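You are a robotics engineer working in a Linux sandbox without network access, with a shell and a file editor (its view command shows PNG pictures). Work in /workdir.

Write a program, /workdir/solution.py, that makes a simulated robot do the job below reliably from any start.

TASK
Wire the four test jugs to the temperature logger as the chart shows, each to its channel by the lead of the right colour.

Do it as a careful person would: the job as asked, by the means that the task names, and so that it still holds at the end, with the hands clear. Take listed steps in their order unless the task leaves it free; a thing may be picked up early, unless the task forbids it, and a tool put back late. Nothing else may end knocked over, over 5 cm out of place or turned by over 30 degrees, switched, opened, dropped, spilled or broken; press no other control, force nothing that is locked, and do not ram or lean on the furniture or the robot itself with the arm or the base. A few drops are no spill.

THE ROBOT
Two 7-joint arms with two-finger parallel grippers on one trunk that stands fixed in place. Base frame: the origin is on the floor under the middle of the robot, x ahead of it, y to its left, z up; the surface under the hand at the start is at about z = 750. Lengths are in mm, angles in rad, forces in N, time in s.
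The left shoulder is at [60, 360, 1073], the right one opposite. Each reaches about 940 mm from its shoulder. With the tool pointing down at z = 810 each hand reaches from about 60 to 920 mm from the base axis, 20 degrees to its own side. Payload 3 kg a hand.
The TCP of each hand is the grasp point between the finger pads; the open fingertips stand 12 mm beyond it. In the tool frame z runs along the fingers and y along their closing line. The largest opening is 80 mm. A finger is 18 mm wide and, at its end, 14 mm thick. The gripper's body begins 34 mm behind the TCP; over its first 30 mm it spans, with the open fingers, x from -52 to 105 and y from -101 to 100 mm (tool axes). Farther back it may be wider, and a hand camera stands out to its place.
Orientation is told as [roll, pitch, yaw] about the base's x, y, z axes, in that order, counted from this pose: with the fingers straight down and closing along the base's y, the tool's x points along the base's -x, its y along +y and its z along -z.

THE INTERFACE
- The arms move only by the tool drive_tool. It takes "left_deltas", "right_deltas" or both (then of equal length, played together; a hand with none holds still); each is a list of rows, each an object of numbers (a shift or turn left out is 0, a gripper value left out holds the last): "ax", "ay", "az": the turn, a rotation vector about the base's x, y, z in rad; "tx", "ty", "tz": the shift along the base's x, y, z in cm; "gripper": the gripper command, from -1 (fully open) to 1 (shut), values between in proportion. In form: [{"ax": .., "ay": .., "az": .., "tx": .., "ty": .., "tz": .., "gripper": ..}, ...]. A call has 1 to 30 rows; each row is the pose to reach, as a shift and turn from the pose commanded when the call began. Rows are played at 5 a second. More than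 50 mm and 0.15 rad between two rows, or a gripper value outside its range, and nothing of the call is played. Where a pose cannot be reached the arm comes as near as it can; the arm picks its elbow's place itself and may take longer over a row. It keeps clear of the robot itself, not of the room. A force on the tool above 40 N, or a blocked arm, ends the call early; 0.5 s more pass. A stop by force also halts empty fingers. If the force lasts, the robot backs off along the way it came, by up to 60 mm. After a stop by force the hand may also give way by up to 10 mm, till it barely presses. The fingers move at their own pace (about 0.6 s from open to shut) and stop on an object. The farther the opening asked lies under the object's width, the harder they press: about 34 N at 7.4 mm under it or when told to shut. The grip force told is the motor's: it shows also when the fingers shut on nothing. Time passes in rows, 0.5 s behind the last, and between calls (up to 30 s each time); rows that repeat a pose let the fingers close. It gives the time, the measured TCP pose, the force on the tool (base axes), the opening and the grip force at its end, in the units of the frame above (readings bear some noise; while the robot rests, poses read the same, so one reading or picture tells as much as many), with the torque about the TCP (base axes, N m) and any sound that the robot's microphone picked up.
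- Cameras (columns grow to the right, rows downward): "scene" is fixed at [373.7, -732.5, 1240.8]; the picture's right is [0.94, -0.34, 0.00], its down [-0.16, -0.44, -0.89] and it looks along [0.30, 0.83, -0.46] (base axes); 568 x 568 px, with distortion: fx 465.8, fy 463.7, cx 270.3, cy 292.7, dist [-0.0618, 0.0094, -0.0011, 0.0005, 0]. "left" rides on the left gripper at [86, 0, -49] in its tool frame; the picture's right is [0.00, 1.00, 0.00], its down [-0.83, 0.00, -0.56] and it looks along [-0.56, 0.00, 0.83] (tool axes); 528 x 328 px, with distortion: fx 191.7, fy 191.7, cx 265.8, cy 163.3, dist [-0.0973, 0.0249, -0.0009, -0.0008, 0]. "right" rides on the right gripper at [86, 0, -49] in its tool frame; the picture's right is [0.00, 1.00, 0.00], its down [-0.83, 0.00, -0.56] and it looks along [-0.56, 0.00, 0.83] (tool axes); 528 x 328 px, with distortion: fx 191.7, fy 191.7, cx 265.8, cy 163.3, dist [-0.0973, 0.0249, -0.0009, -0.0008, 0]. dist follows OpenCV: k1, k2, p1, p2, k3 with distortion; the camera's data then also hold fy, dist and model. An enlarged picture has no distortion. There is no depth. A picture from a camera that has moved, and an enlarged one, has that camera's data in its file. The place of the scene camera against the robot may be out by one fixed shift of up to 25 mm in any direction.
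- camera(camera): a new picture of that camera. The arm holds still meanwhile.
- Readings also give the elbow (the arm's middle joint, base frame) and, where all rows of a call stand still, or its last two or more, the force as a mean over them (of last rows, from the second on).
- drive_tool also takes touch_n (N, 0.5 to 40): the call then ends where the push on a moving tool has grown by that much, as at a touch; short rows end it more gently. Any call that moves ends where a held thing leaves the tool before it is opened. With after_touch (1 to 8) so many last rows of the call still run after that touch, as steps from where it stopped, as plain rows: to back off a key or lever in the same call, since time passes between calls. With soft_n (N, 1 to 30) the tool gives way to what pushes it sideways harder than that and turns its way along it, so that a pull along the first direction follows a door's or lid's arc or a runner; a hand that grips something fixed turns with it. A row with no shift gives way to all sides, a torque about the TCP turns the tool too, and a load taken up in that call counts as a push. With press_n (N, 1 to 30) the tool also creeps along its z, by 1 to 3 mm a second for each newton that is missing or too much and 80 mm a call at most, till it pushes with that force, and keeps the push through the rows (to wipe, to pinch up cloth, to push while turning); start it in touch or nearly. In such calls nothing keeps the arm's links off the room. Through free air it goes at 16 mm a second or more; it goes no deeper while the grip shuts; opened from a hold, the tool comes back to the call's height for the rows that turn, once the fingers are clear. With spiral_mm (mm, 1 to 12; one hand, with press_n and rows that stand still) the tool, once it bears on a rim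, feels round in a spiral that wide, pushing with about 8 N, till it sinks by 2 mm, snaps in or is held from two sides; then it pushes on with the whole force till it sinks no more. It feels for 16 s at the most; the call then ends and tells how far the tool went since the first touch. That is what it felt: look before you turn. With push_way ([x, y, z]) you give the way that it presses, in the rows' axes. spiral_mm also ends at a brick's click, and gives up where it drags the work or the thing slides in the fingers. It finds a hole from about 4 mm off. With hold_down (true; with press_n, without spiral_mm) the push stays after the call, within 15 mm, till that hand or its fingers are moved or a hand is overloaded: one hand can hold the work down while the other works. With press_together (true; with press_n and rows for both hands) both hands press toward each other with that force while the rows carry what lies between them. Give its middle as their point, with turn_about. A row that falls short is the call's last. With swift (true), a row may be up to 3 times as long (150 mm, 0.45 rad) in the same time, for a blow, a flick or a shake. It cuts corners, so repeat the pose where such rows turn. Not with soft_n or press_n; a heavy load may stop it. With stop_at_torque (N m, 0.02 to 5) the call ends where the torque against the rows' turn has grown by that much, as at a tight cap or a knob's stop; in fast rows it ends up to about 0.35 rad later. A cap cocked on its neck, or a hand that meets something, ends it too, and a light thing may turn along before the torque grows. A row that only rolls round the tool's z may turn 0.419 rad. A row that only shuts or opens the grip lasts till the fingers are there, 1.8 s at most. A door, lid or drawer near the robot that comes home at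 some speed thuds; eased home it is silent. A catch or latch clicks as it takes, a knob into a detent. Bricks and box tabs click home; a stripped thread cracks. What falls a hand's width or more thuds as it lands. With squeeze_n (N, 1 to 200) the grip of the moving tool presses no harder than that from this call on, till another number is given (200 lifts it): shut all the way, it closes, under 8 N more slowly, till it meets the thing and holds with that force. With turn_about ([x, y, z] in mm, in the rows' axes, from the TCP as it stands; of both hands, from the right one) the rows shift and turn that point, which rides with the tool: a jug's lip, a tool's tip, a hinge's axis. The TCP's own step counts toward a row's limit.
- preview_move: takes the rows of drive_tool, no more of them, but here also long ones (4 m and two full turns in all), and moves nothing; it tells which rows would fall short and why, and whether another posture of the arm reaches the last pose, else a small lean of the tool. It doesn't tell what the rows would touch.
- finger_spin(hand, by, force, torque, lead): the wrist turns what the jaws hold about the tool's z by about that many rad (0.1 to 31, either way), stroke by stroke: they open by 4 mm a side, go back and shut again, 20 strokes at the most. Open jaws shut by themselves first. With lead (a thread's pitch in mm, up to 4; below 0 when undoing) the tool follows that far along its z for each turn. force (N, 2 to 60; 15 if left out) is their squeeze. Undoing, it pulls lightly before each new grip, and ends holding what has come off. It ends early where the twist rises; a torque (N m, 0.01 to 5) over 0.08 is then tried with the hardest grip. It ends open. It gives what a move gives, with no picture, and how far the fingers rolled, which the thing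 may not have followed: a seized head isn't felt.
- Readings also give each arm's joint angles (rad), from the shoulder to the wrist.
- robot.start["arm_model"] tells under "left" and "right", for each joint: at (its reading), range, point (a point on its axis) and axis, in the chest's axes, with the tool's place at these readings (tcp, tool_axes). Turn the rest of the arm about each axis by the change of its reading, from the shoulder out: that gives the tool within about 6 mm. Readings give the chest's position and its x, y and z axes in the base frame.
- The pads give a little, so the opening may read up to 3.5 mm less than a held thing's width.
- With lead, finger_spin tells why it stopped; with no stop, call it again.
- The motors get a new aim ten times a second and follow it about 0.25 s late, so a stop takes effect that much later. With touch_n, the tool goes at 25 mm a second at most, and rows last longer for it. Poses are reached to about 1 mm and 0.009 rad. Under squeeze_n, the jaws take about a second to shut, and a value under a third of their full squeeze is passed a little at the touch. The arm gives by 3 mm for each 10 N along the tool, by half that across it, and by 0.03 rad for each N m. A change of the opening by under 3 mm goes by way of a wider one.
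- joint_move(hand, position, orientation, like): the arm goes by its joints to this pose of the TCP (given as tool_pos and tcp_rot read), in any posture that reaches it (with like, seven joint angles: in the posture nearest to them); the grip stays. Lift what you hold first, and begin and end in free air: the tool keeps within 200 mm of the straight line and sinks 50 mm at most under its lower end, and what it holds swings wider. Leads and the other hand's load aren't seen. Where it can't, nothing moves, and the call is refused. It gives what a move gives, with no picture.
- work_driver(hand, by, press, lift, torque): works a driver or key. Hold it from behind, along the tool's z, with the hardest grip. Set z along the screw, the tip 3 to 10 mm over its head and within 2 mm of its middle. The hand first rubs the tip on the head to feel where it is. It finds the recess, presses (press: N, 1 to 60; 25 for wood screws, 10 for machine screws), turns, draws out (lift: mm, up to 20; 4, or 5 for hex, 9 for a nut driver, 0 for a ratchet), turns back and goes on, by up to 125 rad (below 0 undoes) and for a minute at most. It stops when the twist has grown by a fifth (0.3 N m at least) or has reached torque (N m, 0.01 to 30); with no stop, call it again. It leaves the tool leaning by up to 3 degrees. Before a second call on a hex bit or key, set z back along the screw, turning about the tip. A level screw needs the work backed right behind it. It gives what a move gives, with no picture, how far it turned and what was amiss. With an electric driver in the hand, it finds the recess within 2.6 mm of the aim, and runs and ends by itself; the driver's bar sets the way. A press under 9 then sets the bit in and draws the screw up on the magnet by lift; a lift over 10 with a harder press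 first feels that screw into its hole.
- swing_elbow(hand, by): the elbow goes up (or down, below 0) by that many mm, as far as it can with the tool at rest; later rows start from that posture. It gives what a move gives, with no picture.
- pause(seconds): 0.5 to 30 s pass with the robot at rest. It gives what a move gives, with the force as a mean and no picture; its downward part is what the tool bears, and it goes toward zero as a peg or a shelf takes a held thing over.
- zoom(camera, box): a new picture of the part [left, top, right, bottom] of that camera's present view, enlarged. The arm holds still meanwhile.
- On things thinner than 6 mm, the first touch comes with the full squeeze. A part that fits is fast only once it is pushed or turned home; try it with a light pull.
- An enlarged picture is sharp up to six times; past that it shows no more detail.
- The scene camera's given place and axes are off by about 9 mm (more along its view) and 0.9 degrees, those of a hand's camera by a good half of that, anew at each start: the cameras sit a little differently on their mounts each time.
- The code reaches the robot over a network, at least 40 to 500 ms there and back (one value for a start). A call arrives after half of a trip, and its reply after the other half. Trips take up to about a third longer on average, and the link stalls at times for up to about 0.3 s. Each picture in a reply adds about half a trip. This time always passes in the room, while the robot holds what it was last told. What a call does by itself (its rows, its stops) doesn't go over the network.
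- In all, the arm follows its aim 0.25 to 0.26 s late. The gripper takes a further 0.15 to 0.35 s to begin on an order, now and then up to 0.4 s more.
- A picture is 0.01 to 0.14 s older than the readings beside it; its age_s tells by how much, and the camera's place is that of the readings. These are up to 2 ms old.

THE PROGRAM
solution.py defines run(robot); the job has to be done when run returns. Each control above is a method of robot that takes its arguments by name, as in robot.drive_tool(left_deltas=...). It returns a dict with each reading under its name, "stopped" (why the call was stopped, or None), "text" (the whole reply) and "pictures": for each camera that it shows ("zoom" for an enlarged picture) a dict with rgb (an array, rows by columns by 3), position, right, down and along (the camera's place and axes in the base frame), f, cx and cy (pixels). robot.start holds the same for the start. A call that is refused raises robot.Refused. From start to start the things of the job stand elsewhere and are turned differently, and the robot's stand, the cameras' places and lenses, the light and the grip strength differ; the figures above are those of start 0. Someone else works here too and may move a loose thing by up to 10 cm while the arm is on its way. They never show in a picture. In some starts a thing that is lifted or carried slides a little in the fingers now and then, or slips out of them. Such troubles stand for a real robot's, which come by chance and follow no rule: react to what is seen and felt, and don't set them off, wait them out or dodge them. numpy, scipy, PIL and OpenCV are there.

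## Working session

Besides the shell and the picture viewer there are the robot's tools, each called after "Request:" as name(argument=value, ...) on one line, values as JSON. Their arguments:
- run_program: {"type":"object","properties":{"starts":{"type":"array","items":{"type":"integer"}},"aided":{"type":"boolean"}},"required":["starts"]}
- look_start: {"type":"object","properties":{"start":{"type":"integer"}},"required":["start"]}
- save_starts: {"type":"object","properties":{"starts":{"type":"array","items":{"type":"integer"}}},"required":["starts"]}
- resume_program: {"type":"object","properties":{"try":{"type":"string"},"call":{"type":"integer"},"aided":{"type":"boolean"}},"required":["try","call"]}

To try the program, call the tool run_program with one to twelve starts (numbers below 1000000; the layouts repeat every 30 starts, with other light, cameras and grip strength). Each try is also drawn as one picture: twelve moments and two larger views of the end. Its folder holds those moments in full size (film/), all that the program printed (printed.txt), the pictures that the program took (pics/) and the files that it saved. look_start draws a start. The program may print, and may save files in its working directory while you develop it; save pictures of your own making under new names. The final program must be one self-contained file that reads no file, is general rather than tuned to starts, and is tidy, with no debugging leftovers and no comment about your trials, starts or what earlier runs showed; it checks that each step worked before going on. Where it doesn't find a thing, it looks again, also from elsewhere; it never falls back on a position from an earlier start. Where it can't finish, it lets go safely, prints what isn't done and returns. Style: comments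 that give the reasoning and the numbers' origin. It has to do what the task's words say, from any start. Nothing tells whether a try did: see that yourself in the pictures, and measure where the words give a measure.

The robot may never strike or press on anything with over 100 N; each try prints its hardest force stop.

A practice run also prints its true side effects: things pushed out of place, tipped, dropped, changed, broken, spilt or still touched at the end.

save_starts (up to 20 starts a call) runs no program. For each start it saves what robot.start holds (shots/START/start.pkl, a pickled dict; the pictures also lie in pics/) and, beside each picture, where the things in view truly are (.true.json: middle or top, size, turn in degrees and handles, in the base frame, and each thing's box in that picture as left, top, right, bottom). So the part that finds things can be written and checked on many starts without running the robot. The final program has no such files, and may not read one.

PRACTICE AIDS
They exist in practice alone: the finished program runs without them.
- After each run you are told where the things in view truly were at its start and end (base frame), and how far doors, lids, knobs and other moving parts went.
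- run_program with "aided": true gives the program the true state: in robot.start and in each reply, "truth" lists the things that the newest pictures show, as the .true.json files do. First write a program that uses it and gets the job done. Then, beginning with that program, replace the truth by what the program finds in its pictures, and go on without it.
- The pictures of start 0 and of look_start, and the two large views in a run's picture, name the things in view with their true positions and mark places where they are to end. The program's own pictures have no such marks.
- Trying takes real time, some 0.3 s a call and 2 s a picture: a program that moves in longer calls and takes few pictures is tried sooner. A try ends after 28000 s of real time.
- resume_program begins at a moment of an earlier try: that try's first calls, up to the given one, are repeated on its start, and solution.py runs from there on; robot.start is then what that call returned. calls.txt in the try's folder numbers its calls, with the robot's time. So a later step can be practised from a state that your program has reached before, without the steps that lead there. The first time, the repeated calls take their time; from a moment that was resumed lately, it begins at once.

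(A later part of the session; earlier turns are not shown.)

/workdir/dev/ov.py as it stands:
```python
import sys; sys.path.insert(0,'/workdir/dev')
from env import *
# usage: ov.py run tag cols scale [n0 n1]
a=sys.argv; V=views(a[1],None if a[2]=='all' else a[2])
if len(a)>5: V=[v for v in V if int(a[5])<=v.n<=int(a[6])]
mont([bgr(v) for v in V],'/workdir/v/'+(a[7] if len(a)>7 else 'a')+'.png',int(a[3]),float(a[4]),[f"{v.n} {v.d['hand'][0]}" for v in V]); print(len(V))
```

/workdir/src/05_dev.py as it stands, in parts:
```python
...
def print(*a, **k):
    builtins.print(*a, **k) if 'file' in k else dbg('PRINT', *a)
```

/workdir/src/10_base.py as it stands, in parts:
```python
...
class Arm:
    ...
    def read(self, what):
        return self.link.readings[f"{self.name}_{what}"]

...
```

```bash
cd /workdir && for s in 3 6; do grep -n -i -E "force of|above 40|40 N|overload" runs/013_start$s/trace.txt | cut -c1-400; done; grep -i -E "stop" runs/013_start3/calls.txt | grep -v touch | head -5 | cut -c1-300; grep -E "^\[(59|58|57) " runs/013_start15/log.txt | cut -c1-300; python3 dev/ov.py 013_start15 overview 1 1 59 59
```

```text
374:448 659.0 r [-128.4 -407.8   12.7] [-85. -15.   0.] F [0.1, 0.9, 0.8] w 26.0 [ 0.4  0.5 -0.5  2.5 -0.2  0.2  1.6] el -268 {'touch_n': 3.5} ['stops so far: 1, the hardest at 40 N', 'stopped in row 10 (right hand): the force on the tool passed its limit at 40 N (the readings are from after the stop); the commanded pose is now the m']
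375:449 659.7 r [-128.4 -407.8   12.8] [-85. -15.   0.] F [-0.3, -0.8, 0.7] w 26.0 [ 0.4  0.5 -0.5  2.5 -0.2  0.2  1.6] el -268  ['stops so far: 1, the hardest at 40 N']
376:450 661.1 r [-128.2 -407.6   14.1] [-85. -15.   0.] F [0.2, -0.2, 1.1] w 13.7 [ 0.4  0.5 -0.5  2.5 -0.2  0.2  1.6] el -268  ['stops so far: 1, the hardest at 40 N']
377:451 662.0 r [-129.2 -396.9   52. ] [-85. -15.  -0.] F [0.1, -1.0, -0.7] w 13.7 [ 0.5  0.4 -0.6  2.5 -0.2  0.3  1.6] el -272  ['stops so far: 1, the hardest at 40 N']
378:452 664.9 r [-140.2 -349.   124.9] [ -0. -15.   0.] F [-0.4, 0.3, -0.5] w 13.7 [-0.1  0.   0.   2.7  0.1  0.1 -0.2] el -319  ['stops so far: 1, the hardest at 40 N']
379:453 666.7 r [ -68.7 -300.5  215.3] [  0. -15.   0.] F [-0.7, 0.6, 0.2] w 13.7 [-0.1 -0.   0.1  2.5  0.   0.4  0. ] el -307  ['stops so far: 1, the hardest at 40 N']
380:455 667.8 r [ -55.9 -300.3  223.2] [  1. -15.  -0.] F [0.0, 0.0, -1.3] w 13.7 [-0.1 -0.   0.1  2.5 -0.   0.4  0. ] el -310  ['stops so far: 1, the hardest at 40 N']
381:456 668.5 r [ -56.7 -299.9  221.8] [  1. -15.   0.] F [1.3, 0.5, 0.0] w 13.7 [-0.1 -0.   0.1  2.5  0.   0.4 -0. ] el -310  ['stops so far: 1, the hardest at 40 N']
382:457 669.3 r [ -56.7 -299.8  223.1] [  1. -15.   0.] F [1.4, -0.1, -0.7] w 13.7 [-0.1 -0.   0.1  2.5  0.   0.4  0. ] el -310  ['stops so far: 1, the hardest at 40 N']
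383:458 671.8 r [ -39.1 -299.8  223.4] [  0. -15.  -0.] F [-3.1, -2.3, 0.9] w 13.7 [-0.1  0.   0.1  2.4 -0.   0.5  0. ] el -310 {'touch_n': 8} ['stops so far: 1, the hardest at 40 N']
384:459 675.1 r [ -22.5 -300.   223.1] [  0. -14.   0.] F [-4.2, -1.9, 1.7] w 13.7 [-0.1  0.1  0.1  2.3 -0.   0.5  0. ] el -311 {'touch_n': 24} ['heard: snap', 'stops so far: 1, the hardest at 40 N', "stopped in row 14 (right hand): the force on the tool changed by as much as was asked; the commanded pose now lies on the row's line, as far along as "]
385:460 675.8 r [ -22.5 -300.2  223.1] [  1. -14.   0.] F [-0.2, -1.0, 1.3] w 13.7 [-0.1  0.1  0.1  2.3 -0.   0.5  0. ] el -311  ['stops so far: 1, the hardest at 40 N']
386:461 677.0 r [ -22.7 -300.1  222.6] [  1. -15.   0.] F [0.5, 0.1, 0.5] w 25.6 [-0.1  0.1  0.1  2.3  0.   0.5  0. ] el -311  ['stops so far: 1, the hardest at 40 N']
387:462 678.1 r [ -33.7 -300.4  257.6] [  1. -15.   0.] F [0.3, 0.1, 0.2] w 25.6 [-0.1 -0.   0.1  2.3  0.   0.6 -0. ] el -307  ['stops so far: 1, the hardest at 40 N']
388:463 679.7 r [ -88.9 -294.4  280.5] [ 0. 18. -0.] F [0.4, -0.4, -0.5] w 80.4 [-0.1  0.1  0.1  2.  -0.   1.3  0. ] el -312  ['stops so far: 1, the hardest at 40 N']
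389:464 680.9 l [-59.3 239.6 340.6] [-0. 10.  0.] F [0.0, -0.5, 0.8] w 80.2 [ 1.   0.1 -0.7  1.9  0.1  1.4  0.2] el 354  ['stops so far: 1, the hardest at 40 N']
390:466 681.9 l [-90.8 294.3 278.2] [-0. 18. -0.] F [0.1, -0.7, 0.1] w 80.2 [ 0.9  0.1 -0.7  2.   0.1  1.3  0.1] el 363  ['stops so far: 1, the hardest at 40 N']
391:467 682.7 l [-90.8 295.5 278.7] [-0. 18. -0.] F [-0.8, 0.2, -0.3] w 80.2 [ 0.9  0.1 -0.7  2.   0.1  1.3  0.1] el 365 {'hand': 'left', 'by': 150} ['stops so far: 1, the hardest at 40 N']
392:468 684.7 l [-70.4  89.6 290.1] [-0. 10.  0.] F [-0.2, 0.3, 0.7] w 80.2 [ 1.   0.3 -0.6  1.7  0.3  1.3  0.4] el 284  ['stops so far: 1, the hardest at 40 N']
393:470 687.1 l [-89.4 294.1 280. ] [-0. 18. -0.] F [0.8, -1.1, 0.3] w 80.2 [ 0.8  0.1 -0.7  2.   0.1  1.4  0.1] el 362  ['stops so far: 1, the hardest at 40 N']
394:471 687.9 l [-89.4 294.2 280. ] [-0. 18. -1.] F [0.2, -0.6, 0.6] w 80.2 [ 0.8  0.1 -0.7  2.   0.1  1.4  0.1] el 362 {'hand': 'left', 'by': 150} ['stops so far: 1, the hardest at 40 N']
395:472 689.6 r [ -59.6 -240.4  340.4] [-0. 10.  0.] F [0.1, 0.2, -0.4] w 80.4 [-0.   0.   0.1  1.9  0.   1.3  0.1] el -301  ['stops so far: 1, the hardest at 40 N']
396:474 690.6 r [ -90.6 -292.8  279.2] [ 0. 18.  1.] F [-0.2, 0.7, 0.1] w 80.4 [-0.1  0.1  0.1  2.1  0.   1.3  0. ] el -310  ['stops so far: 1, the hardest at 40 N']
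267:323 495.6 l [-170.1  310.2   14.3] [ 94. -15.   0.] F [-0.2, -0.3, -0.3] w 26.5 [ 0.8  0.5 -0.6  2.6  0.   0.2  1.8] el 208 {'touch_n': 3.5} ['stops so far: 1, the hardest at 40 N', 'stopped in row 10 (left hand): the force on the tool passed its limit at 40 N (the readings are from after the stop); the commanded pose is now the me']
268:324 496.5 l [-170.1  310.2   15.4] [ 94. -15.   0.] F [0.3, -0.6, 0.0] w 26.5 [ 0.8  0.5 -0.6  2.6  0.   0.2  1.8] el 207  ['stops so far: 1, the hardest at 40 N']
269:325 498.0 l [-170.1  310.2   15.3] [ 94. -15.   0.] F [-0.1, 0.2, -0.1] w 13.5 [ 0.8  0.5 -0.6  2.6  0.   0.2  1.8] el 207  ['stops so far: 1, the hardest at 40 N']
270:326 499.1 l [-169.8  301.3   51.2] [ 94. -15.   0.] F [0.1, -0.2, 0.0] w 13.5 [ 1.   0.4 -0.8  2.6  0.   0.3  1.8] el 203  ['stops so far: 1, the hardest at 40 N']
271:327 500.6 l [-170.2  396.    56.1] [ 93. -15.   0.] F [-0.6, -0.1, 0.4] w 13.5 [ 0.7  0.4 -0.8  2.6  0.   0.2  1.6] el 239  ['stops so far: 1, the hardest at 40 N']
272:328 501.9 l [-171.2  407.    20.9] [ 92. -15.   0.] F [0.6, 0.4, -0.3] w 13.5 [ 0.6  0.5 -0.6  2.6  0.1  0.1  1.5] el 243  ['stops so far: 1, the hardest at 40 N']
273:329 502.8 l [-170.4  406.9   20.6] [ 92. -15.   0.] F [-0.4, 0.3, 0.2] w 13.5 [ 0.6  0.5 -0.6  2.6  0.1  0.1  1.5] el 238  ['stops so far: 1, the hardest at 40 N']
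274:330 503.7 l [-170.4  406.6   22.2] [ 92. -15.  -0.] F [-0.1, -0.4, -0.3] w 13.5 [ 0.6  0.5 -0.6  2.6  0.1  0.1  1.5] el 244  ['stops so far: 1, the hardest at 40 N']
275:331 504.6 l [-170.2  406.8   21.2] [ 93. -15.   0.] F [0.0, 0.1, 0.2] w 13.5 [ 0.6  0.5 -0.6  2.6  0.1  0.2  1.5] el 242  ['stops so far: 1, the hardest at 40 N']
276:332 506.9 l [-170.3  406.1   15.1] [ 92. -15.   0.] F [0.2, 0.3, 0.4] w 13.5 [ 0.6  0.5 -0.6  2.6  0.1  0.1  1.5] el 242 {'touch_n': 3.5} ['stops so far: 1, the hardest at 40 N', "stopped in row 8 (left hand): the force on the tool changed by as much as was asked; the commanded pose now lies on the row's line, as far along as th"]
277:333 508.2 l [-170.2  406.    15.1] [ 92. -15.   0.] F [0.4, -0.1, 0.6] w 26.2 [ 0.6  0.5 -0.6  2.6  0.1  0.1  1.5] el 242  ['stops so far: 1, the hardest at 40 N']
278:334 509.3 l [-171.   395.8   51.8] [ 92. -15.   0.] F [-0.3, 0.1, -0.3] w 26.2 [ 0.7  0.4 -0.8  2.6  0.   0.2  1.6] el 237  ['stops so far: 1, the hardest at 40 N']
279:335 512.8 l [-170.1  387.5  151.7] [-0.  5.  0.] F [0.5, -0.4, -0.3] w 26.2 [ 0.9 -0.1 -1.1  2.6 -0.1  0.7 -0.1] el 342  ['stops so far: 1, the hardest at 40 N']
280:336 513.8 l [-170.1  387.4  151.5] [0. 5. 0.] F [0.3, -0.5, -0.3] w 26.2 [ 0.9 -0.1 -1.1  2.6 -0.1  0.7 -0.1] el 342 {'hand': 'left', 'by': 150} ['stops so far: 1, the hardest at 40 N']
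281:337 515.2 l [-136.   383.9  268.2] [ 0. 18.  0.] F [-0.4, 0.2, 1.1] w 26.2 [ 1.  -0.1 -1.1  2.2 -0.1  1.3 -0.1] el 343  ['stops so far: 1, the hardest at 40 N']
282:338 517.0 l [-90.9 293.9 279.6] [-0. 18.  0.] F [-0.1, 0.4, -0.6] w 79.4 [ 1.   0.1 -1.   2.   0.1  1.4 -0.1] el 275  ['stops so far: 1, the hardest at 40 N']
283:339 517.9 l [-91.  294.  279.6] [-0. 18.  0.] F [-0.2, 0.9, 0.0] w 79.4 [ 1.   0.1 -1.   2.   0.1  1.4 -0.1] el 275 {'hand': 'left', 'by': 150} ['stops so far: 1, the hardest at 40 N']
284:342 528.4 l [-156.1  122.3   65.9] [32. -5. -0.] F [-0.7, 0.0, -0.4] w 42.8 [ 1.2  0.4 -0.7  2.5  0.5  0.3  0.6] el 157  ['stops so far: 1, the hardest at 40 N']
285:344 530.4 l [-153.8  119.3   31.7] [32. -5.  0.] F [-1.5, -0.6, -0.2] w 42.8 [ 1.1  0.5 -0.6  2.5  0.6  0.3  0.6] el 142  ['stops so far: 1, the hardest at 40 N']
286:345 531.3 l [-154.1  119.9   30.1] [32. -5.  0.] F [0.2, -0.2, -0.1] w 42.8 [ 1.1  0.5 -0.6  2.5  0.6  0.3  0.6] el 141  ['stops so far: 1, the hardest at 40 N']
287:346 532.2 l [-154.1  119.9   31.4] [32. -5. -0.] F [0.1, -0.3, -0.7] w 42.8 [ 1.1  0.5 -0.5  2.5  0.6  0.3  0.6] el 144  ['stops so far: 1, the hardest at 40 N']
288:347 534.8 l [-153.5  120.9   23.4] [32. -5. -0.] F [-0.1, -0.6, 0.5] w 42.8 [ 1.1  0.5 -0.5  2.4  0.7  0.3  0.5] el 141 {'touch_n': 3.5} ['stops so far: 1, the hardest at 40 N', "stopped in row 9 (left hand): the force on the tool changed by as much as was asked; the commanded pose now lies on the row's line, as far along as th"]
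289:348 536.2 l [-153.4  121.    24.3] [32. -5.  0.] F [-0.9, 0.0, 1.7] w 32.7 [ 1.1  0.5 -0.5  2.4  0.7  0.3  0.5] el 140  ['stops so far: 1, the hardest at 40 N']
290:349 537.4 l [-155.9  118.    61.6] [32. -5.  0.] F [0.2, 0.8, -0.8] w 32.7 [ 1.2  0.4 -0.7  2.5  0.5  0.3  0.6] el 157  ['stops so far: 1, the hardest at 40 N']
291:350 538.4 l [-128.9  139.    64.2] [21. -5.  0.] F [-0.6, 0.6, 0.0] w 32.7 [ 1.1  0.4 -0.6  2.4  0.5  0.3  0.4] el 168  ['stops so far: 1, the hardest at 40 N']
292:351 539.7 l [-124.2  137.2   30.9] [21. -5. -0.] F [0.3, 0.6, -0.6] w 32.7 [ 1.   0.5 -0.5  2.4  0.6  0.3  0.3] el 156  ['stops so far: 1, the hardest at 40 N']
293:352 542.2 l [-123.3  136.5   24.2] [21. -5.  0.] F [0.0, -0.1, -0.2] w 32.7 [ 0.9  0.5 -0.5  2.4  0.6  0.3  0.3] el 152 {'touch_n': 3.5} ['stops so far: 1, the hardest at 40 N', "stopped in row 9 (left hand): the force on the tool changed by as much as was asked; the commanded pose now lies on the row's line, as far along as th"]
294:353 543.5 l [-123.3  136.5   24.1] [21. -5.  0.] F [-0.5, 0.3, 0.8] w 42.6 [ 0.9  0.5 -0.5  2.4  0.6  0.3  0.3] el 152  ['stops so far: 1, the hardest at 40 N']
295:354 544.6 l [-125.1  137.2   64.1] [21. -5. -0.] F [0.5, 0.1, 0.0] w 42.6 [ 1.   0.4 -0.6  2.4  0.5  0.3  0.4] el 169  ['stops so far: 1, the hardest at 40 N']
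296:355 546.1 l [-135.4  136.   149.8] [-0.  5.  0.] F [-0.3, 1.0, 0.3] w 42.6 [ 1.1  0.2 -0.7  2.4  0.2  0.7  0.2] el 236  ['stops so far: 1, the hardest at 40 N']
297:356 547.1 l [-135.3  135.9  149.4] [0. 5. 0.] F [-0.7, 0.4, -0.6] w 42.6 [ 1.1  0.2 -0.7  2.4  0.2  0.7  0.2] el 236 {'hand': 'left', 'by': 150} ['stops so far: 1, the hardest at 40 N']
298:357 548.4 l [-136.6  133.3  273.2] [ 0. 18. -0.] F [0.1, 0.0, -0.5] w 42.6 [ 1.1  0.  -0.7  2.1  0.1  1.3  0.3] el 272  ['stops so far: 1, the hardest at 40 N']
299:358 549.9 l [-89.9 298.3 278.6] [ 0. 19. -0.] F [0.1, -0.2, 0.2] w 79.6 [ 0.9  0.1 -0.9  2.   0.1  1.4 -0.1] el 280  ['stops so far: 1, the hardest at 40 N']
300:359 550.9 l [-90.3 297.8 278.9] [-0. 18.  0.] F [0.1, 0.4, -1.4] w 79.6 [ 0.9  0.1 -0.9  2.   0.1  1.4 -0.1] el 280 {'hand': 'left', 'by': 150} ['stops so far: 1, the hardest at 40 N']
301:361 561.0 l [-134.9  116.1  113.1] [ 84. -11.   0.] F [0.3, 0.3, -0.1] w 26.8 [ 1.5  0.4 -1.   2.4  0.3  0.6  1.7] el 143  ['stops so far: 1, the hardest at 40 N']
302:362 562.9 l [-115.3  119.    51.8] [105. -15.   0.] F [0.9, 0.8, 0.1] w 26.8 [ 1.5  0.8 -1.   2.2  0.7  0.8  1.9] el 62  ['stops so far: 1, the hardest at 40 N']
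303:364 564.8 l [-121.9  127.4   22.5] [106. -15.  -0.] F [-0.8, 0.0, -0.4] w 26.8 [ 1.4  0.8 -0.9  2.2  0.7  0.7  1.8] el 58  ['stops so far: 1, the hardest at 40 N']
304:365 565.7 l [-120.3  128.9   22.8] [106. -14.  -0.] F [-0.3, -0.1, 0.1] w 26.8 [ 1.4  0.8 -0.9  2.2  0.7  0.7  1.8] el 56  ['stops so far: 1, the hardest at 40 N']
305:366 568.7 l [-118.4  129.3   14.3] [106. -15.   0.] F [0.2, 0.7, 0.1] w 26.8 [ 1.4  0.8 -0.9  2.2  0.7  0.7  1.8] el 55 {'touch_n': 3.5} ['stops so far: 1, the hardest at 40 N', "stopped in row 11 (left hand): the force on the tool changed by as much as was asked; the commanded pose now lies on the row's line, as far along as t"]
306:367 569.6 l [-118.5  129.3   15.5] [106. -15.  -0.] F [-0.1, -0.5, 0.2] w 26.8 [ 1.4  0.8 -0.9  2.2  0.7  0.7  1.8] el 55  ['stops so far: 1, the hardest at 40 N']
307:368 571.1 l [-118.6  129.2   15.3] [106. -15.  -0.] F [0.4, 0.1, -0.1] w 13.8 [ 1.4  0.8 -0.9  2.2  0.7  0.7  1.8] el 55  ['stops so far: 1, the hardest at 40 N']
308:369 572.4 l [-115.1  117.6   53.2] [106. -15.   0.] F [-1.0, 0.3, -0.3] w 13.8 [ 1.4  0.8 -1.   2.2  0.7  0.8  1.9] el 63  ['stops so far: 1, the hardest at 40 N']
309:370 575.9 l [-139.8  154.4  124.9] [  0. -15.  -0.] F [-0.1, -0.4, -0.4] w 13.8 [ 1.2  0.2 -0.8  2.6  0.1  0.1  0.3] el 231  ['stops so far: 1, the hardest at 40 N']
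310:371 576.9 l [-139.8  154.4  124.9] [  0. -15.  -0.] F [0.5, -0.8, -0.2] w 13.8 [ 1.2  0.2 -0.8  2.6  0.1  0.1  0.3] el 231 {'hand': 'left', 'by': 150} ['stops so far: 1, the hardest at 40 N']
311:372 578.8 l [-72.5 185.6 216.6] [ -1. -15.   0.] F [1.2, 0.8, -0.9] w 13.8 [ 1.5  0.  -1.3  2.4 -0.1  0.4  0.3] el 285  ['stops so far: 1, the hardest at 40 N']
312:374 580.1 l [-59.2 185.  224.6] [ -1. -14.  -0.] F [-0.9, -0.8, 0.4] w 13.8 [ 1.5  0.1 -1.2  2.4  0.   0.5  0.2] el 267  ['stops so far: 1, the hardest at 40 N']
313:375 581.0 l [-60.6 185.3 224. ] [ -1. -14.   0.] F [0.0, -0.7, -0.7] w 13.8 [ 1.5  0.1 -1.2  2.4  0.   0.5  0.2] el 271  ['stops so far: 1, the hardest at 40 N']
314:376 582.0 l [-60.4 185.9 224. ] [ -1. -14.   0.] F [0.3, 0.2, -0.5] w 13.8 [ 1.5  0.1 -1.2  2.4  0.   0.5  0.2] el 270  ['stops so far: 1, the hardest at 40 N']
315:377 584.0 l [-53.5 185.6 224. ] [ -1. -14.   0.] F [-0.4, -0.8, 0.1] w 13.8 [ 1.4  0.1 -1.2  2.4  0.1  0.5  0.2] el 259 {'touch_n': 8} ['stops so far: 1, the hardest at 40 N', "stopped in row 6 (left hand): the force on the tool changed by as much as was asked; the commanded pose now lies on the row's line, as far along as th"]
316:378 588.1 l [-36.  185.8 224.8] [ -1. -14.   0.] F [-1.1, -0.9, -0.1] w 13.8 [ 1.3  0.2 -1.1  2.3  0.2  0.5  0.1] el 236 {'press_n': 8, 'spiral_mm': 5, 'push_way': [0.9999990348440756, -0.001389356296008632, -0.0]} ['the left tool went since the first touch: [16.7, 0.0, 0.9]', 'stops so far: 1, the hardest at 40 N', 'stopped in row 2 (left hand): it sank and bears again, or is held from two si
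317:379 590.9 l [-25.  185.4 224.6] [ -1. -14.   0.] F [-3.6, -0.1, 1.0] w 13.8 [ 1.3  0.2 -1.1  2.3  0.3  0.5  0. ] el 224 {'touch_n': 24} ['heard: snap', 'stops so far: 1, the hardest at 40 N', "stopped in row 10 (left hand): the force on the tool changed by as much as was asked; the commanded pose now lies on the row's line, as far along as t"]
318:380 591.8 l [-25.1 185.3 224.6] [ -1. -14.   0.] F [-0.3, 1.0, 1.2] w 13.8 [ 1.3  0.2 -1.1  2.3  0.3  0.5  0. ] el 222  ['stops so far: 1, the hardest at 40 N']
319:381 593.1 l [-25.5 185.  224.5] [ -1. -14.   0.] F [0.2, 0.7, 0.0] w 25.8 [ 1.3  0.2 -1.1  2.3  0.3  0.5  0. ] el 222  ['stops so far: 1, the hardest at 40 N']
320:382 594.6 l [-34.8 185.9 260. ] [ -1. -14.   0.] F [-0.8, -0.1, 0.7] w 25.8 [ 1.4  0.1 -1.2  2.3  0.   0.6  0.2] el 269  ['stops so far: 1, the hardest at 40 N']
321:383 596.2 l [-91.6 295.6 279. ] [ 0. 18. -0.] F [-0.6, 0.0, -0.1] w 79.9 [ 1.2  0.2 -1.2  2.   0.2  1.4 -0.1] el 253  ['stops so far: 1, the hardest at 40 N']
322:384 598.0 l [-91.1 295.3 278.6] [ 0. 18. -0.] F [0.5, -0.1, -0.4] w 79.9 [ 0.7  0.1 -0.7  2.   0.1  1.3 -0. ] el 289 {'hand': 'left', 'by': 150} ['stops so far: 1, the hardest at 40 N']
323:386 603.6 r [-117.6 -398.2   76.5] [-88. -15.   0.] F [0.6, -0.1, 0.0] w 26.1 [ 0.6  0.3 -0.6  2.5 -0.3  0.4  1.9] el -345  ['stops so far: 1, the hardest at 40 N']
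324:387 604.6 r [ -95.5 -396.7   54.4] [-88. -14.  -0.] F [0.6, 0.7, 0.5] w 26.1 [ 0.6  0.4 -0.5  2.4 -0.2  0.4  1.8] el -337  ['stops so far: 1, the hardest at 40 N']
325:389 606.6 r [ -93.5 -406.2   20.8] [-89. -15.   0.] F [-0.7, -0.2, -0.1] w 26.1 [ 0.5  0.5 -0.5  2.4 -0.1  0.3  1.8] el -325  ['stops so far: 1, the hardest at 40 N']
326:390 607.5 r [ -92.6 -406.8   21.1] [-89. -15.   0.] F [0.1, -0.1, 0.1] w 26.1 [ 0.5  0.5 -0.5  2.4 -0.1  0.3  1.8] el -325  ['stops so far: 1, the hardest at 40 N']
327:391 608.4 r [ -93.9 -407.4   20.9] [-89. -15.   0.] F [0.6, 0.1, -0.5] w 26.1 [ 0.5  0.5 -0.5  2.4 -0.1  0.3  1.8] el -328  ['stops so far: 1, the hardest at 40 N']
328:392 610.7 r [ -94.  -406.4   14.3] [-89. -15.  -0.] F [-0.5, 0.8, 0.1] w 26.1 [ 0.5  0.5 -0.4  2.4 -0.1  0.3  1.8] el -328 {'touch_n': 3.5} ['stops so far: 1, the hardest at 40 N', "stopped in row 8 (right hand): the force on the tool changed by as much as was asked; the commanded pose now lies on the row's line, as far along as t"]
329:393 611.6 r [ -93.6 -406.3   15.8] [-89. -15.  -0.] F [-1.5, -0.5, 0.6] w 26.1 [ 0.5  0.5 -0.4  2.4 -0.1  0.3  1.8] el -330  ['stops so far: 1, the hardest at 40 N']
330:394 613.1 r [ -93.6 -406.3   15.7] [-89. -15.  -0.] F [0.0, -0.3, 1.4] w 13.7 [ 0.5  0.5 -0.4  2.4 -0.1  0.3  1.8] el -330  ['stops so far: 1, the hardest at 40 N']
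331:395 614.5 r [ -94.5 -394.9   54.3] [-89. -15.  -0.] F [-0.1, 0.1, -0.6] w 13.8 [ 0.6  0.4 -0.5  2.4 -0.2  0.4  1.8] el -331  ['stops so far: 1, the hardest at 40 N']
332:396 617.5 r [-140.4 -350.3  125.7] [ -0. -15.   0.] F [0.8, 0.5, -0.3] w 13.8 [ 0.3  0.1 -0.2  2.7 -0.2  0.1  0.3] el -394  ['stops so far: 1, the hardest at 40 N']
333:397 619.4 r [ -69.8 -300.1  215.5] [  0. -15.  -0.] F [-1.3, 0.9, -0.7] w 13.8 [ 0.3  0.  -0.1  2.5 -0.1  0.4  0.3] el -391  ['stops so far: 1, the hardest at 40 N']
334:399 620.9 r [ -55.2 -300.2  223.2] [  0. -15.  -0.] F [-1.0, 1.1, 0.1] w 13.8 [ 0.3  0.  -0.1  2.4 -0.1  0.5  0.3] el -389  ['stops so far: 1, the hardest at 40 N']
335:400 623.6 r [ -38.2 -299.9  224.6] [  0. -14.  -0.] F [-2.4, -1.9, -0.9] w 13.8 [ 0.3  0.1 -0.1  2.3 -0.1  0.5  0.3] el -387 {'touch_n': 8} ['stops so far: 1, the hardest at 40 N']
336:401 627.0 r [ -22.3 -299.9  224.4] [  0. -14.   0.] F [-5.6, -1.1, 2.0] w 13.8 [ 0.3  0.1 -0.1  2.3 -0.1  0.5  0.2] el -384 {'touch_n': 24} ['heard: snap', 'stops so far: 1, the hardest at 40 N', "stopped in row 13 (right hand): the force on the tool changed by as much as was asked; the commanded pose now lies on the row's line, as far along as "]
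337:402 627.9 r [ -22.4 -300.1  224.1] [  1. -15.   0.] F [-2.8, -3.3, -2.0] w 13.8 [ 0.3  0.1 -0.1  2.3 -0.1  0.5  0.2] el -382  ['stops so far: 1, the hardest at 40 N']
338:403 629.5 r [ -21.9 -299.1  225.5] [  1. -15.   0.] F [-0.2, -0.1, 0.2] w 25.6 [ 0.3  0.1 -0.1  2.3 -0.1  0.5  0.2] el -382  ['stops so far: 1, the hardest at 40 N']
339:404 630.8 r [ -32.8 -299.7  259.9] [  1. -15.   0.] F [0.1, -0.5, 0.3] w 25.6 [ 0.3  0.  -0.1  2.3 -0.1  0.6  0.3] el -394  ['stops so far: 1, the hardest at 40 N']
340:405 632.5 r [ -90.8 -294.7  280.5] [ 0. 18.  0.] F [0.2, 1.4, -0.6] w 79.8 [ 0.3  0.1 -0.1  2.   0.1  1.3  0.2] el -386  ['stops so far: 1, the hardest at 40 N']
341:407 638.5 l [-168.7  398.3   52.4] [ 84. -15.  -0.] F [0.4, 0.2, 0.2] w 25.4 [ 0.6  0.3 -0.7  2.7 -0.2  0.2  1.6] el 263  ['stops so far: 1, the hardest at 40 N']
342:409 640.4 l [-164.4  408.3   23.4] [ 84. -15.   0.] F [0.3, 0.2, 0.4] w 25.4 [ 0.5  0.4 -0.6  2.6 -0.1  0.1  1.5] el 263  ['stops so far: 1, the hardest at 40 N']
343:410 641.3 l [-164.4  408.7   22.1] [ 84. -15.   0.] F [-0.1, -0.5, -0.3] w 25.4 [ 0.5  0.4 -0.6  2.6 -0.1  0.1  1.5] el 261  ['stops so far: 1, the hardest at 40 N']
344:411 642.2 l [-166.4  409.4   22.6] [ 83. -15.  -0.] F [-0.8, 0.8, 0.6] w 25.4 [ 0.5  0.4 -0.6  2.6 -0.2  0.1  1.5] el 261  ['stops so far: 1, the hardest at 40 N']
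345:412 643.1 l [-166.1  409.6   22.7] [ 84. -15.   0.] F [0.5, 0.6, -0.6] w 25.4 [ 0.5  0.4 -0.6  2.6 -0.1  0.1  1.5] el 262  ['stops so far: 1, the hardest at 40 N']
346:413 645.6 l [-165.3  409.4   14.3] [ 84. -15.   0.] F [0.1, 0.4, 0.1] w 25.4 [ 0.4  0.5 -0.6  2.6 -0.1  0.1  1.5] el 263 {'touch_n': 3.5} ['stops so far: 1, the hardest at 40 N', "stopped in row 9 (left hand): the force on the tool changed by as much as was asked; the commanded pose now lies on the row's line, as far along as th"]
347:414 646.6 l [-164.6  410.2   15.5] [ 84. -15.   0.] F [0.8, -0.7, 1.0] w 25.4 [ 0.4  0.5 -0.6  2.6 -0.1  0.1  1.5] el 263  ['stops so far: 1, the hardest at 40 N']
348:415 647.9 l [-164.6  410.2   15.4] [ 84. -15.   0.] F [0.0, 0.1, 0.2] w 13.5 [ 0.4  0.5 -0.6  2.6 -0.1  0.1  1.5] el 263  ['stops so far: 1, the hardest at 40 N']
349:416 649.2 l [-166.8  399.3   53.9] [ 84. -15.   0.] F [-0.4, 0.5, -0.4] w 13.5 [ 0.6  0.3 -0.7  2.7 -0.2  0.2  1.6] el 260  ['stops so far: 1, the hardest at 40 N']
350:417 652.1 l [-140.4  351.9  125.4] [  0. -15.   0.] F [0.7, 0.5, -1.1] w 13.5 [-0.1  0.1 -0.   2.7  0.2  0.1 -0.2] el 313  ['stops so far: 1, the hardest at 40 N']
351:418 654.0 l [-70.6 299.4 216.6] [ -0. -15.   0.] F [-0.5, 0.8, -0.1] w 13.5 [-0.  -0.   0.   2.5 -0.   0.4  0. ] el 306  ['stops so far: 1, the hardest at 40 N']
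352:420 655.4 l [-58.1 300.8 224.8] [ -0. -13.   0.] F [-0.8, 0.0, -0.5] w 13.5 [-0.  -0.   0.   2.4 -0.   0.5  0. ] el 309  ['stops so far: 1, the hardest at 40 N']
353:421 656.3 l [-58.3 300.8 224.5] [  0. -14.   0.] F [-0.8, 0.1, 0.3] w 13.5 [-0.  -0.   0.   2.4 -0.   0.5  0. ] el 307  ['stops so far: 1, the hardest at 40 N']
354:422 657.2 l [-57.9 299.5 224.3] [  0. -14.   0.] F [0.2, -0.6, -0.6] w 13.5 [-0.  -0.   0.   2.4 -0.   0.5  0. ] el 308  ['stops so far: 1, the hardest at 40 N']
355:423 659.7 l [-41.  299.5 224.8] [  0. -13.   0.] F [-3.2, 1.2, -1.1] w 13.5 [-0.   0.   0.   2.4 -0.   0.5  0. ] el 307 {'touch_n': 8} ['stops so far: 1, the hardest at 40 N']
356:424 663.5 l [-23.8 300.  224.2] [  0. -13.   0.] F [-2.7, 1.7, -3.0] w 13.5 [-0.   0.1  0.   2.3 -0.   0.5  0. ] el 309 {'touch_n': 24} ['heard: snap', 'stops so far: 1, the hardest at 40 N', "stopped in row 15 (left hand): the force on the tool changed by as much as was asked; the commanded pose now lies on the row's line, as far along as t"]
357:425 664.4 l [-23.8 299.9 224.1] [  0. -13.  -0.] F [-0.6, 3.2, -4.0] w 13.5 [-0.   0.1  0.   2.3 -0.   0.5  0. ] el 309  ['stops so far: 1, the hardest at 40 N']
358:426 666.1 l [-23.8 299.9 224.2] [  0. -13.  -0.] F [0.0, 0.5, 0.3] w 25.6 [-0.   0.1  0.   2.3 -0.   0.5  0. ] el 309  ['stops so far: 1, the hardest at 40 N']
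359:427 667.4 l [-31.5 299.8 260.8] [  0. -13.  -0.] F [0.5, -0.7, -0.7] w 25.6 [-0.  -0.   0.   2.3  0.   0.6  0. ] el 305  ['stops so far: 1, the hardest at 40 N']
360:428 668.9 l [-91.1 295.5 278.6] [-1. 18. -0.] F [-0.5, 0.3, 0.3] w 79.6 [-0.   0.1  0.   2.1  0.   1.3  0. ] el 307  ['stops so far: 1, the hardest at 40 N']
361:429 670.0 l [-61.  239.6 338.7] [ 0. 10.  0.] F [0.0, 1.0, -0.2] w 79.6 [0.  0.  0.1 1.9 0.  1.3 0.1] el 298  ['stops so far: 1, the hardest at 40 N']
362:431 671.6 l [-89.1 294.  282.1] [-0. 18. -1.] F [0.1, 0.2, 0.6] w 79.6 [-0.   0.1  0.   2.   0.   1.3  0. ] el 308  ['stops so far: 1, the hardest at 40 N']
363:432 673.8 l [-70.   90.  293.1] [ 0. 10.  0.] F [0.5, -0.2, 0.3] w 79.6 [0.2 0.2 0.2 1.9 0.  1.2 0.4] el 269  ['stops so far: 1, the hardest at 40 N']
364:434 675.8 l [-93.7 296.5 277.7] [-1. 18. -0.] F [-0.9, 0.7, 0.7] w 79.6 [-0.   0.1  0.   2.1  0.   1.3  0. ] el 307  ['stops so far: 1, the hardest at 40 N']
365:435 677.9 r [ -58.7 -240.8  340.6] [-0. 10. -0.] F [0.5, -0.8, 0.0] w 79.8 [ 0.4  0.1 -0.1  1.9  0.1  1.3  0.3] el -374  ['stops so far: 1, the hardest at 40 N']
366:437 679.3 r [ -91.3 -294.9  280.2] [ 0. 18.  0.] F [-0.5, -0.1, 0.6] w 79.8 [ 0.3  0.1 -0.1  2.   0.1  1.3  0.2] el -385  ['stops so far: 1, the hardest at 40 N']
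[58 74s] first [<yellow [-178.6 -276.2    7.9] -90 1.8 m0.65>]
[58 74s] first [<yellow [-175.7  256.6    8.1] 90 0.9 m0.73>]
[58 74s] first [<white [ -29.  -193.5    7.7] -67 -0.6 m0.49>]
[58 74s] first [<white [-96.5 328.9   7.6] 90 -0.7 m0.95>]
[58 74s] first [<red [-216.1  300.4    8.1] 88 -0.7 m0.81>]
[58 74s] first [<red [-242.1 -233.5    8. ] -92 2.6 m0.76>]
[58 74s] first [<blue [-61.8 216.3   7.6] 108 0.2 m0.74>]
[58 74s] first [<blue [-103.1 -299.8    8. ] -92 1.1 m0.71>]
[59 74s] find channel 1 right None [<white [ -29.  -193.4    7.8] -67 -0.7 m0.49>] true [< [ -29.6 -198.    14.4] -72 4.8 m0.00>]
[59 74s] place [-141.  -240.     7.5] -103 room 8.154614 pull 39.0
[59 74s] place [-141.  -252.     7.5] -102 room 8.449606 pull 50.0
[59 74s] place [-141.  -246.     7.5] -102 room 8.149767 pull 44.0
[59 74s] place [-147.  -354.     7.5] -99 room 12.636239 pull 152.0
[59 74s] place [-153.  -354.     7.5] -100 room 13.102572 pull 153.0
[59 74s] place [-147.  -360.     7.5] -99 room 14.864755 pull 158.0
[59 74s] place [-129.  -372.     7.5] -96 room 14.003908 pull 167.0
[59 74s] place [-141.  -366.     7.5] -98 room 12.581639 pull 163.0
[59 74s] place [-123.  -378.     7.5] -95 room 14.737512 pull 173.0
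[59 74s] place [-153.  -360.     7.5] -100 room 18.882002 pull 159.0
[59 74s] place [-135.  -372.     7.5] -97 room 15.063256 pull 168.0
[59 74s] place [-159.  -354.     7.5] -101 room 11.923096 pull 154.0
[59 74s] place [-147.  -366.     7.5] -99 room 17.34147 pull 163.0
[59 74s] place [-129.  -378.     7.5] -96 room 19.68009 pull 173.0
[59 74s] place [-165.  -354.     7.5] -102 room 12.692943 pull 155.0
[59 74s] place [-141.  -372.     7.5] -98 room 17.940666 pull 169.0
[59 74s] place [-159.  -360.     7.5] -101 room 17.759016 pull 160.0
[59 74s] place [-123.  -384.     7.5] -95 room 17.262505 pull 179.0
[59 74s] place [-153.  -366.     7.5] -100 room 23.131426 pull 164.0
[59 74s] place [-135.  -378.     7.5] -97 room 20.74731 pull 174.0
[59 74s] place [-147.  -372.     7.5] -99 room 20.961283 pull 169.0
[59 74s] place [-171.  -354.     7.5] -104 room 13.69011 pull 156.0
[59 74s] place [-147.  -348.     7.5] -100 room 10.6657295 pull 146.0
[59 74s] place [-165.  -360.     7.5] -102 room 18.51328 pull 161.0
[59 74s] place [-129.  -384.     7.5] -96 room 22.522734 pull 179.0
[59 74s] place [-117.  -390.     7.5] -94 room 16.119404 pull 184.0
[59 74s] place [-141.  -378.     7.5] -98 room 23.617264 pull 174.0
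[59 74s] place [-159.  -366.     7.5] -101 room 23.591314 pull 166.0
[59 74s] place [-153.  -372.     7.5] -100 room 25.606155 pull 170.0
[59 74s] place [-123.  -390.     7.5] -95 room 19.806763 pull 184.0
[59 74s] place [-135.  -384.     7.5] -97 room 26.433014 pull 180.0
[59 74s] place [-171.  -360.     7.5] -103 room 16.498634 pull 162.0
[59 74s] place [-147.  -378.     7.5] -99 room 26.491476 pull 175.0
[59 74s] place [-165.  -366.     7.5] -102 room 24.056906 pull 167.0
[59 74s] place [-129.  -390.     7.5] -96 room 25.053902 pull 185.0
[59 74s] place [-117.  -396.     7.5] -94 room 21.860552 pull 190.0
[59 74s] place [-159.  -372.     7.5] -101 room 29.42017 pull 171.0
[59 74s] place [-141.  -384.     7.5] -98 room 29.295782 pull 180.0
[59 74s] place [-153.  -378.     7.5] -100 room 29.412434 pull 176.0
[59 74s] place [-123.  -396.     7.5] -95 room 24.173828 pull 190.0
[59 74s] place [-135.  -390.     7.5] -97 room 30.327385 pull 186.0
[59 74s] place [-171.  -366.     7.5] -103 room 18.954552 pull 168.0
[59 74s] place [-111.  -402.     7.5] -93 room 25.29405 pull 196.0
[59 74s] place [-147.  -384.     7.5] -99 room 32.16272 pull 181.0
[59 74s] place [-165.  -372.     7.5] -102 room 26.722 pull 173.0
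[59 74s] place [-141.  -258.     7.5] -102 room 5.5827894 pull 56.0
[59 74s] place [-159.  -378.     7.5] -101 room 33.87495 pull 177.0
[59 74s] place [-129.  -396.     7.5] -95 room 27.64621 pull 191.0
[59 74s] place [-141.  -390.     7.5] -97 room 34.976124 pull 186.0
[59 74s] place [-117.  -402.     7.5] -93 room 27.601368 pull 196.0
[59 74s] place [-177.  -366.     7.5] -104 room 16.157393 pull 169.0
[59 74s] place [-153.  -384.     7.5] -100 room 35.03342 pull 182.0
[59 74s] place [-105.  -408.     7.5] -92 room 28.730135 pull 201.0
[59 74s] place [-171.  -372.     7.5] -103 room 23.976688 pull 174.0
[59 74s] place [-135.  -396.     7.5] -96 room 32.86411 pull 192.0
[59 74s] place [-123.  -402.     7.5] -94 room 29.916895 pull 196.0
[59 74s] place [-165.  -378.     7.5] -102 room 31.8171 pull 179.0
[59 74s] place [-147.  -390.     7.5] -98 room 37.83604 pull 187.0
[59 74s] place [-111.  -408.     7.5] -93 room 31.03208 pull 202.0
[59 74s] place [-159.  -384.     7.5] -100 room 37.909275 pull 183.0
[59 74s] PRINT white plug for channel 1: no hand can get at the plug
[59 74s] TROUBLE channel 1 no hand can get at the plug
```

View /workdir/v/a.png

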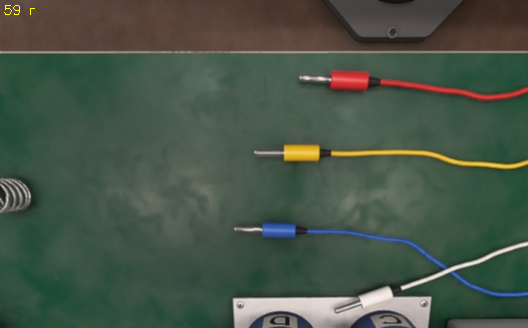

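```bash
cd /workdir && python3 - <<'E'
import re
L=open('runs/013_start10/log.txt').read().split('\n')
last=None;on=False
for i,l in enumerate(L):
    if 'find jug A' in l: print(l[:150]); on=True
    elif 'find' in l: on=False
    elif on and ' place ' in l and ' place ' not in L[i+1]: print('    ',l[:100])
E
python3 dev/ov.py 013_start10 overview 3 0.6 265 375
```

```text
[242 384s] find jug A left None [<yellow [-190.5  255.7    7.9] 83 -0.1 m0.68>] true [< [-190.6  258.1    7.5] 84 1.6 m0.00>]
     [242 384s] place [-189.   414.     7.5] 86 room 46.982918 pull 158.0
[261 415s] find jug A left None [<yellow [-186.4  406.4    8.2] 92 0.1 m0.69>] true [< [-185.9  407.     6.8] 91 0.0 m0.00>]
     [261 415s] place [-219.   414.     7.5] 102 room 14.656714 pull 11.0
[280 445s] find jug A left None [<yellow [-216.2  397.4    8.3] 96 0.2 m0.71>] true [< [-216.2  397.2    7.5] 96 1.6 m0.00>]
     [280 445s] place [-219.   414.     7.5] 97 room 18.718105 pull 17.0
[299 476s] find jug A left None [<yellow [-215.3  399.3    8.2] 96 -0.0 m0.67>] true [< [-215.2  399.2    7.5] 96 1.6 m0.00>]
     [299 476s] place [-213.   414.     7.5] 95 room 18.256912 pull 14.0
[318 506s] find jug A left None [<yellow [-209.4  403.4    8.2] 95 0.2 m0.69>] true [< [-209.4  404.1    6.8] 95 0.0 m0.00>]
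     [318 506s] place [-165.   414.     7.5] 81 room 14.829479 pull 12.0
[337 536s] find jug A left None [<yellow [-166.2  412.4    8.2] 84 0.7 m0.68>] true [< [-165.9  412.     6.8] 85 0.0 m0.00>]
[377 606s] find jug A left None [<yellow [-166.5  408.4    8.2] 86 0.3 m0.68>] true [< [-165.9  408.     7.5] 85 1.6 m0.00>]
```

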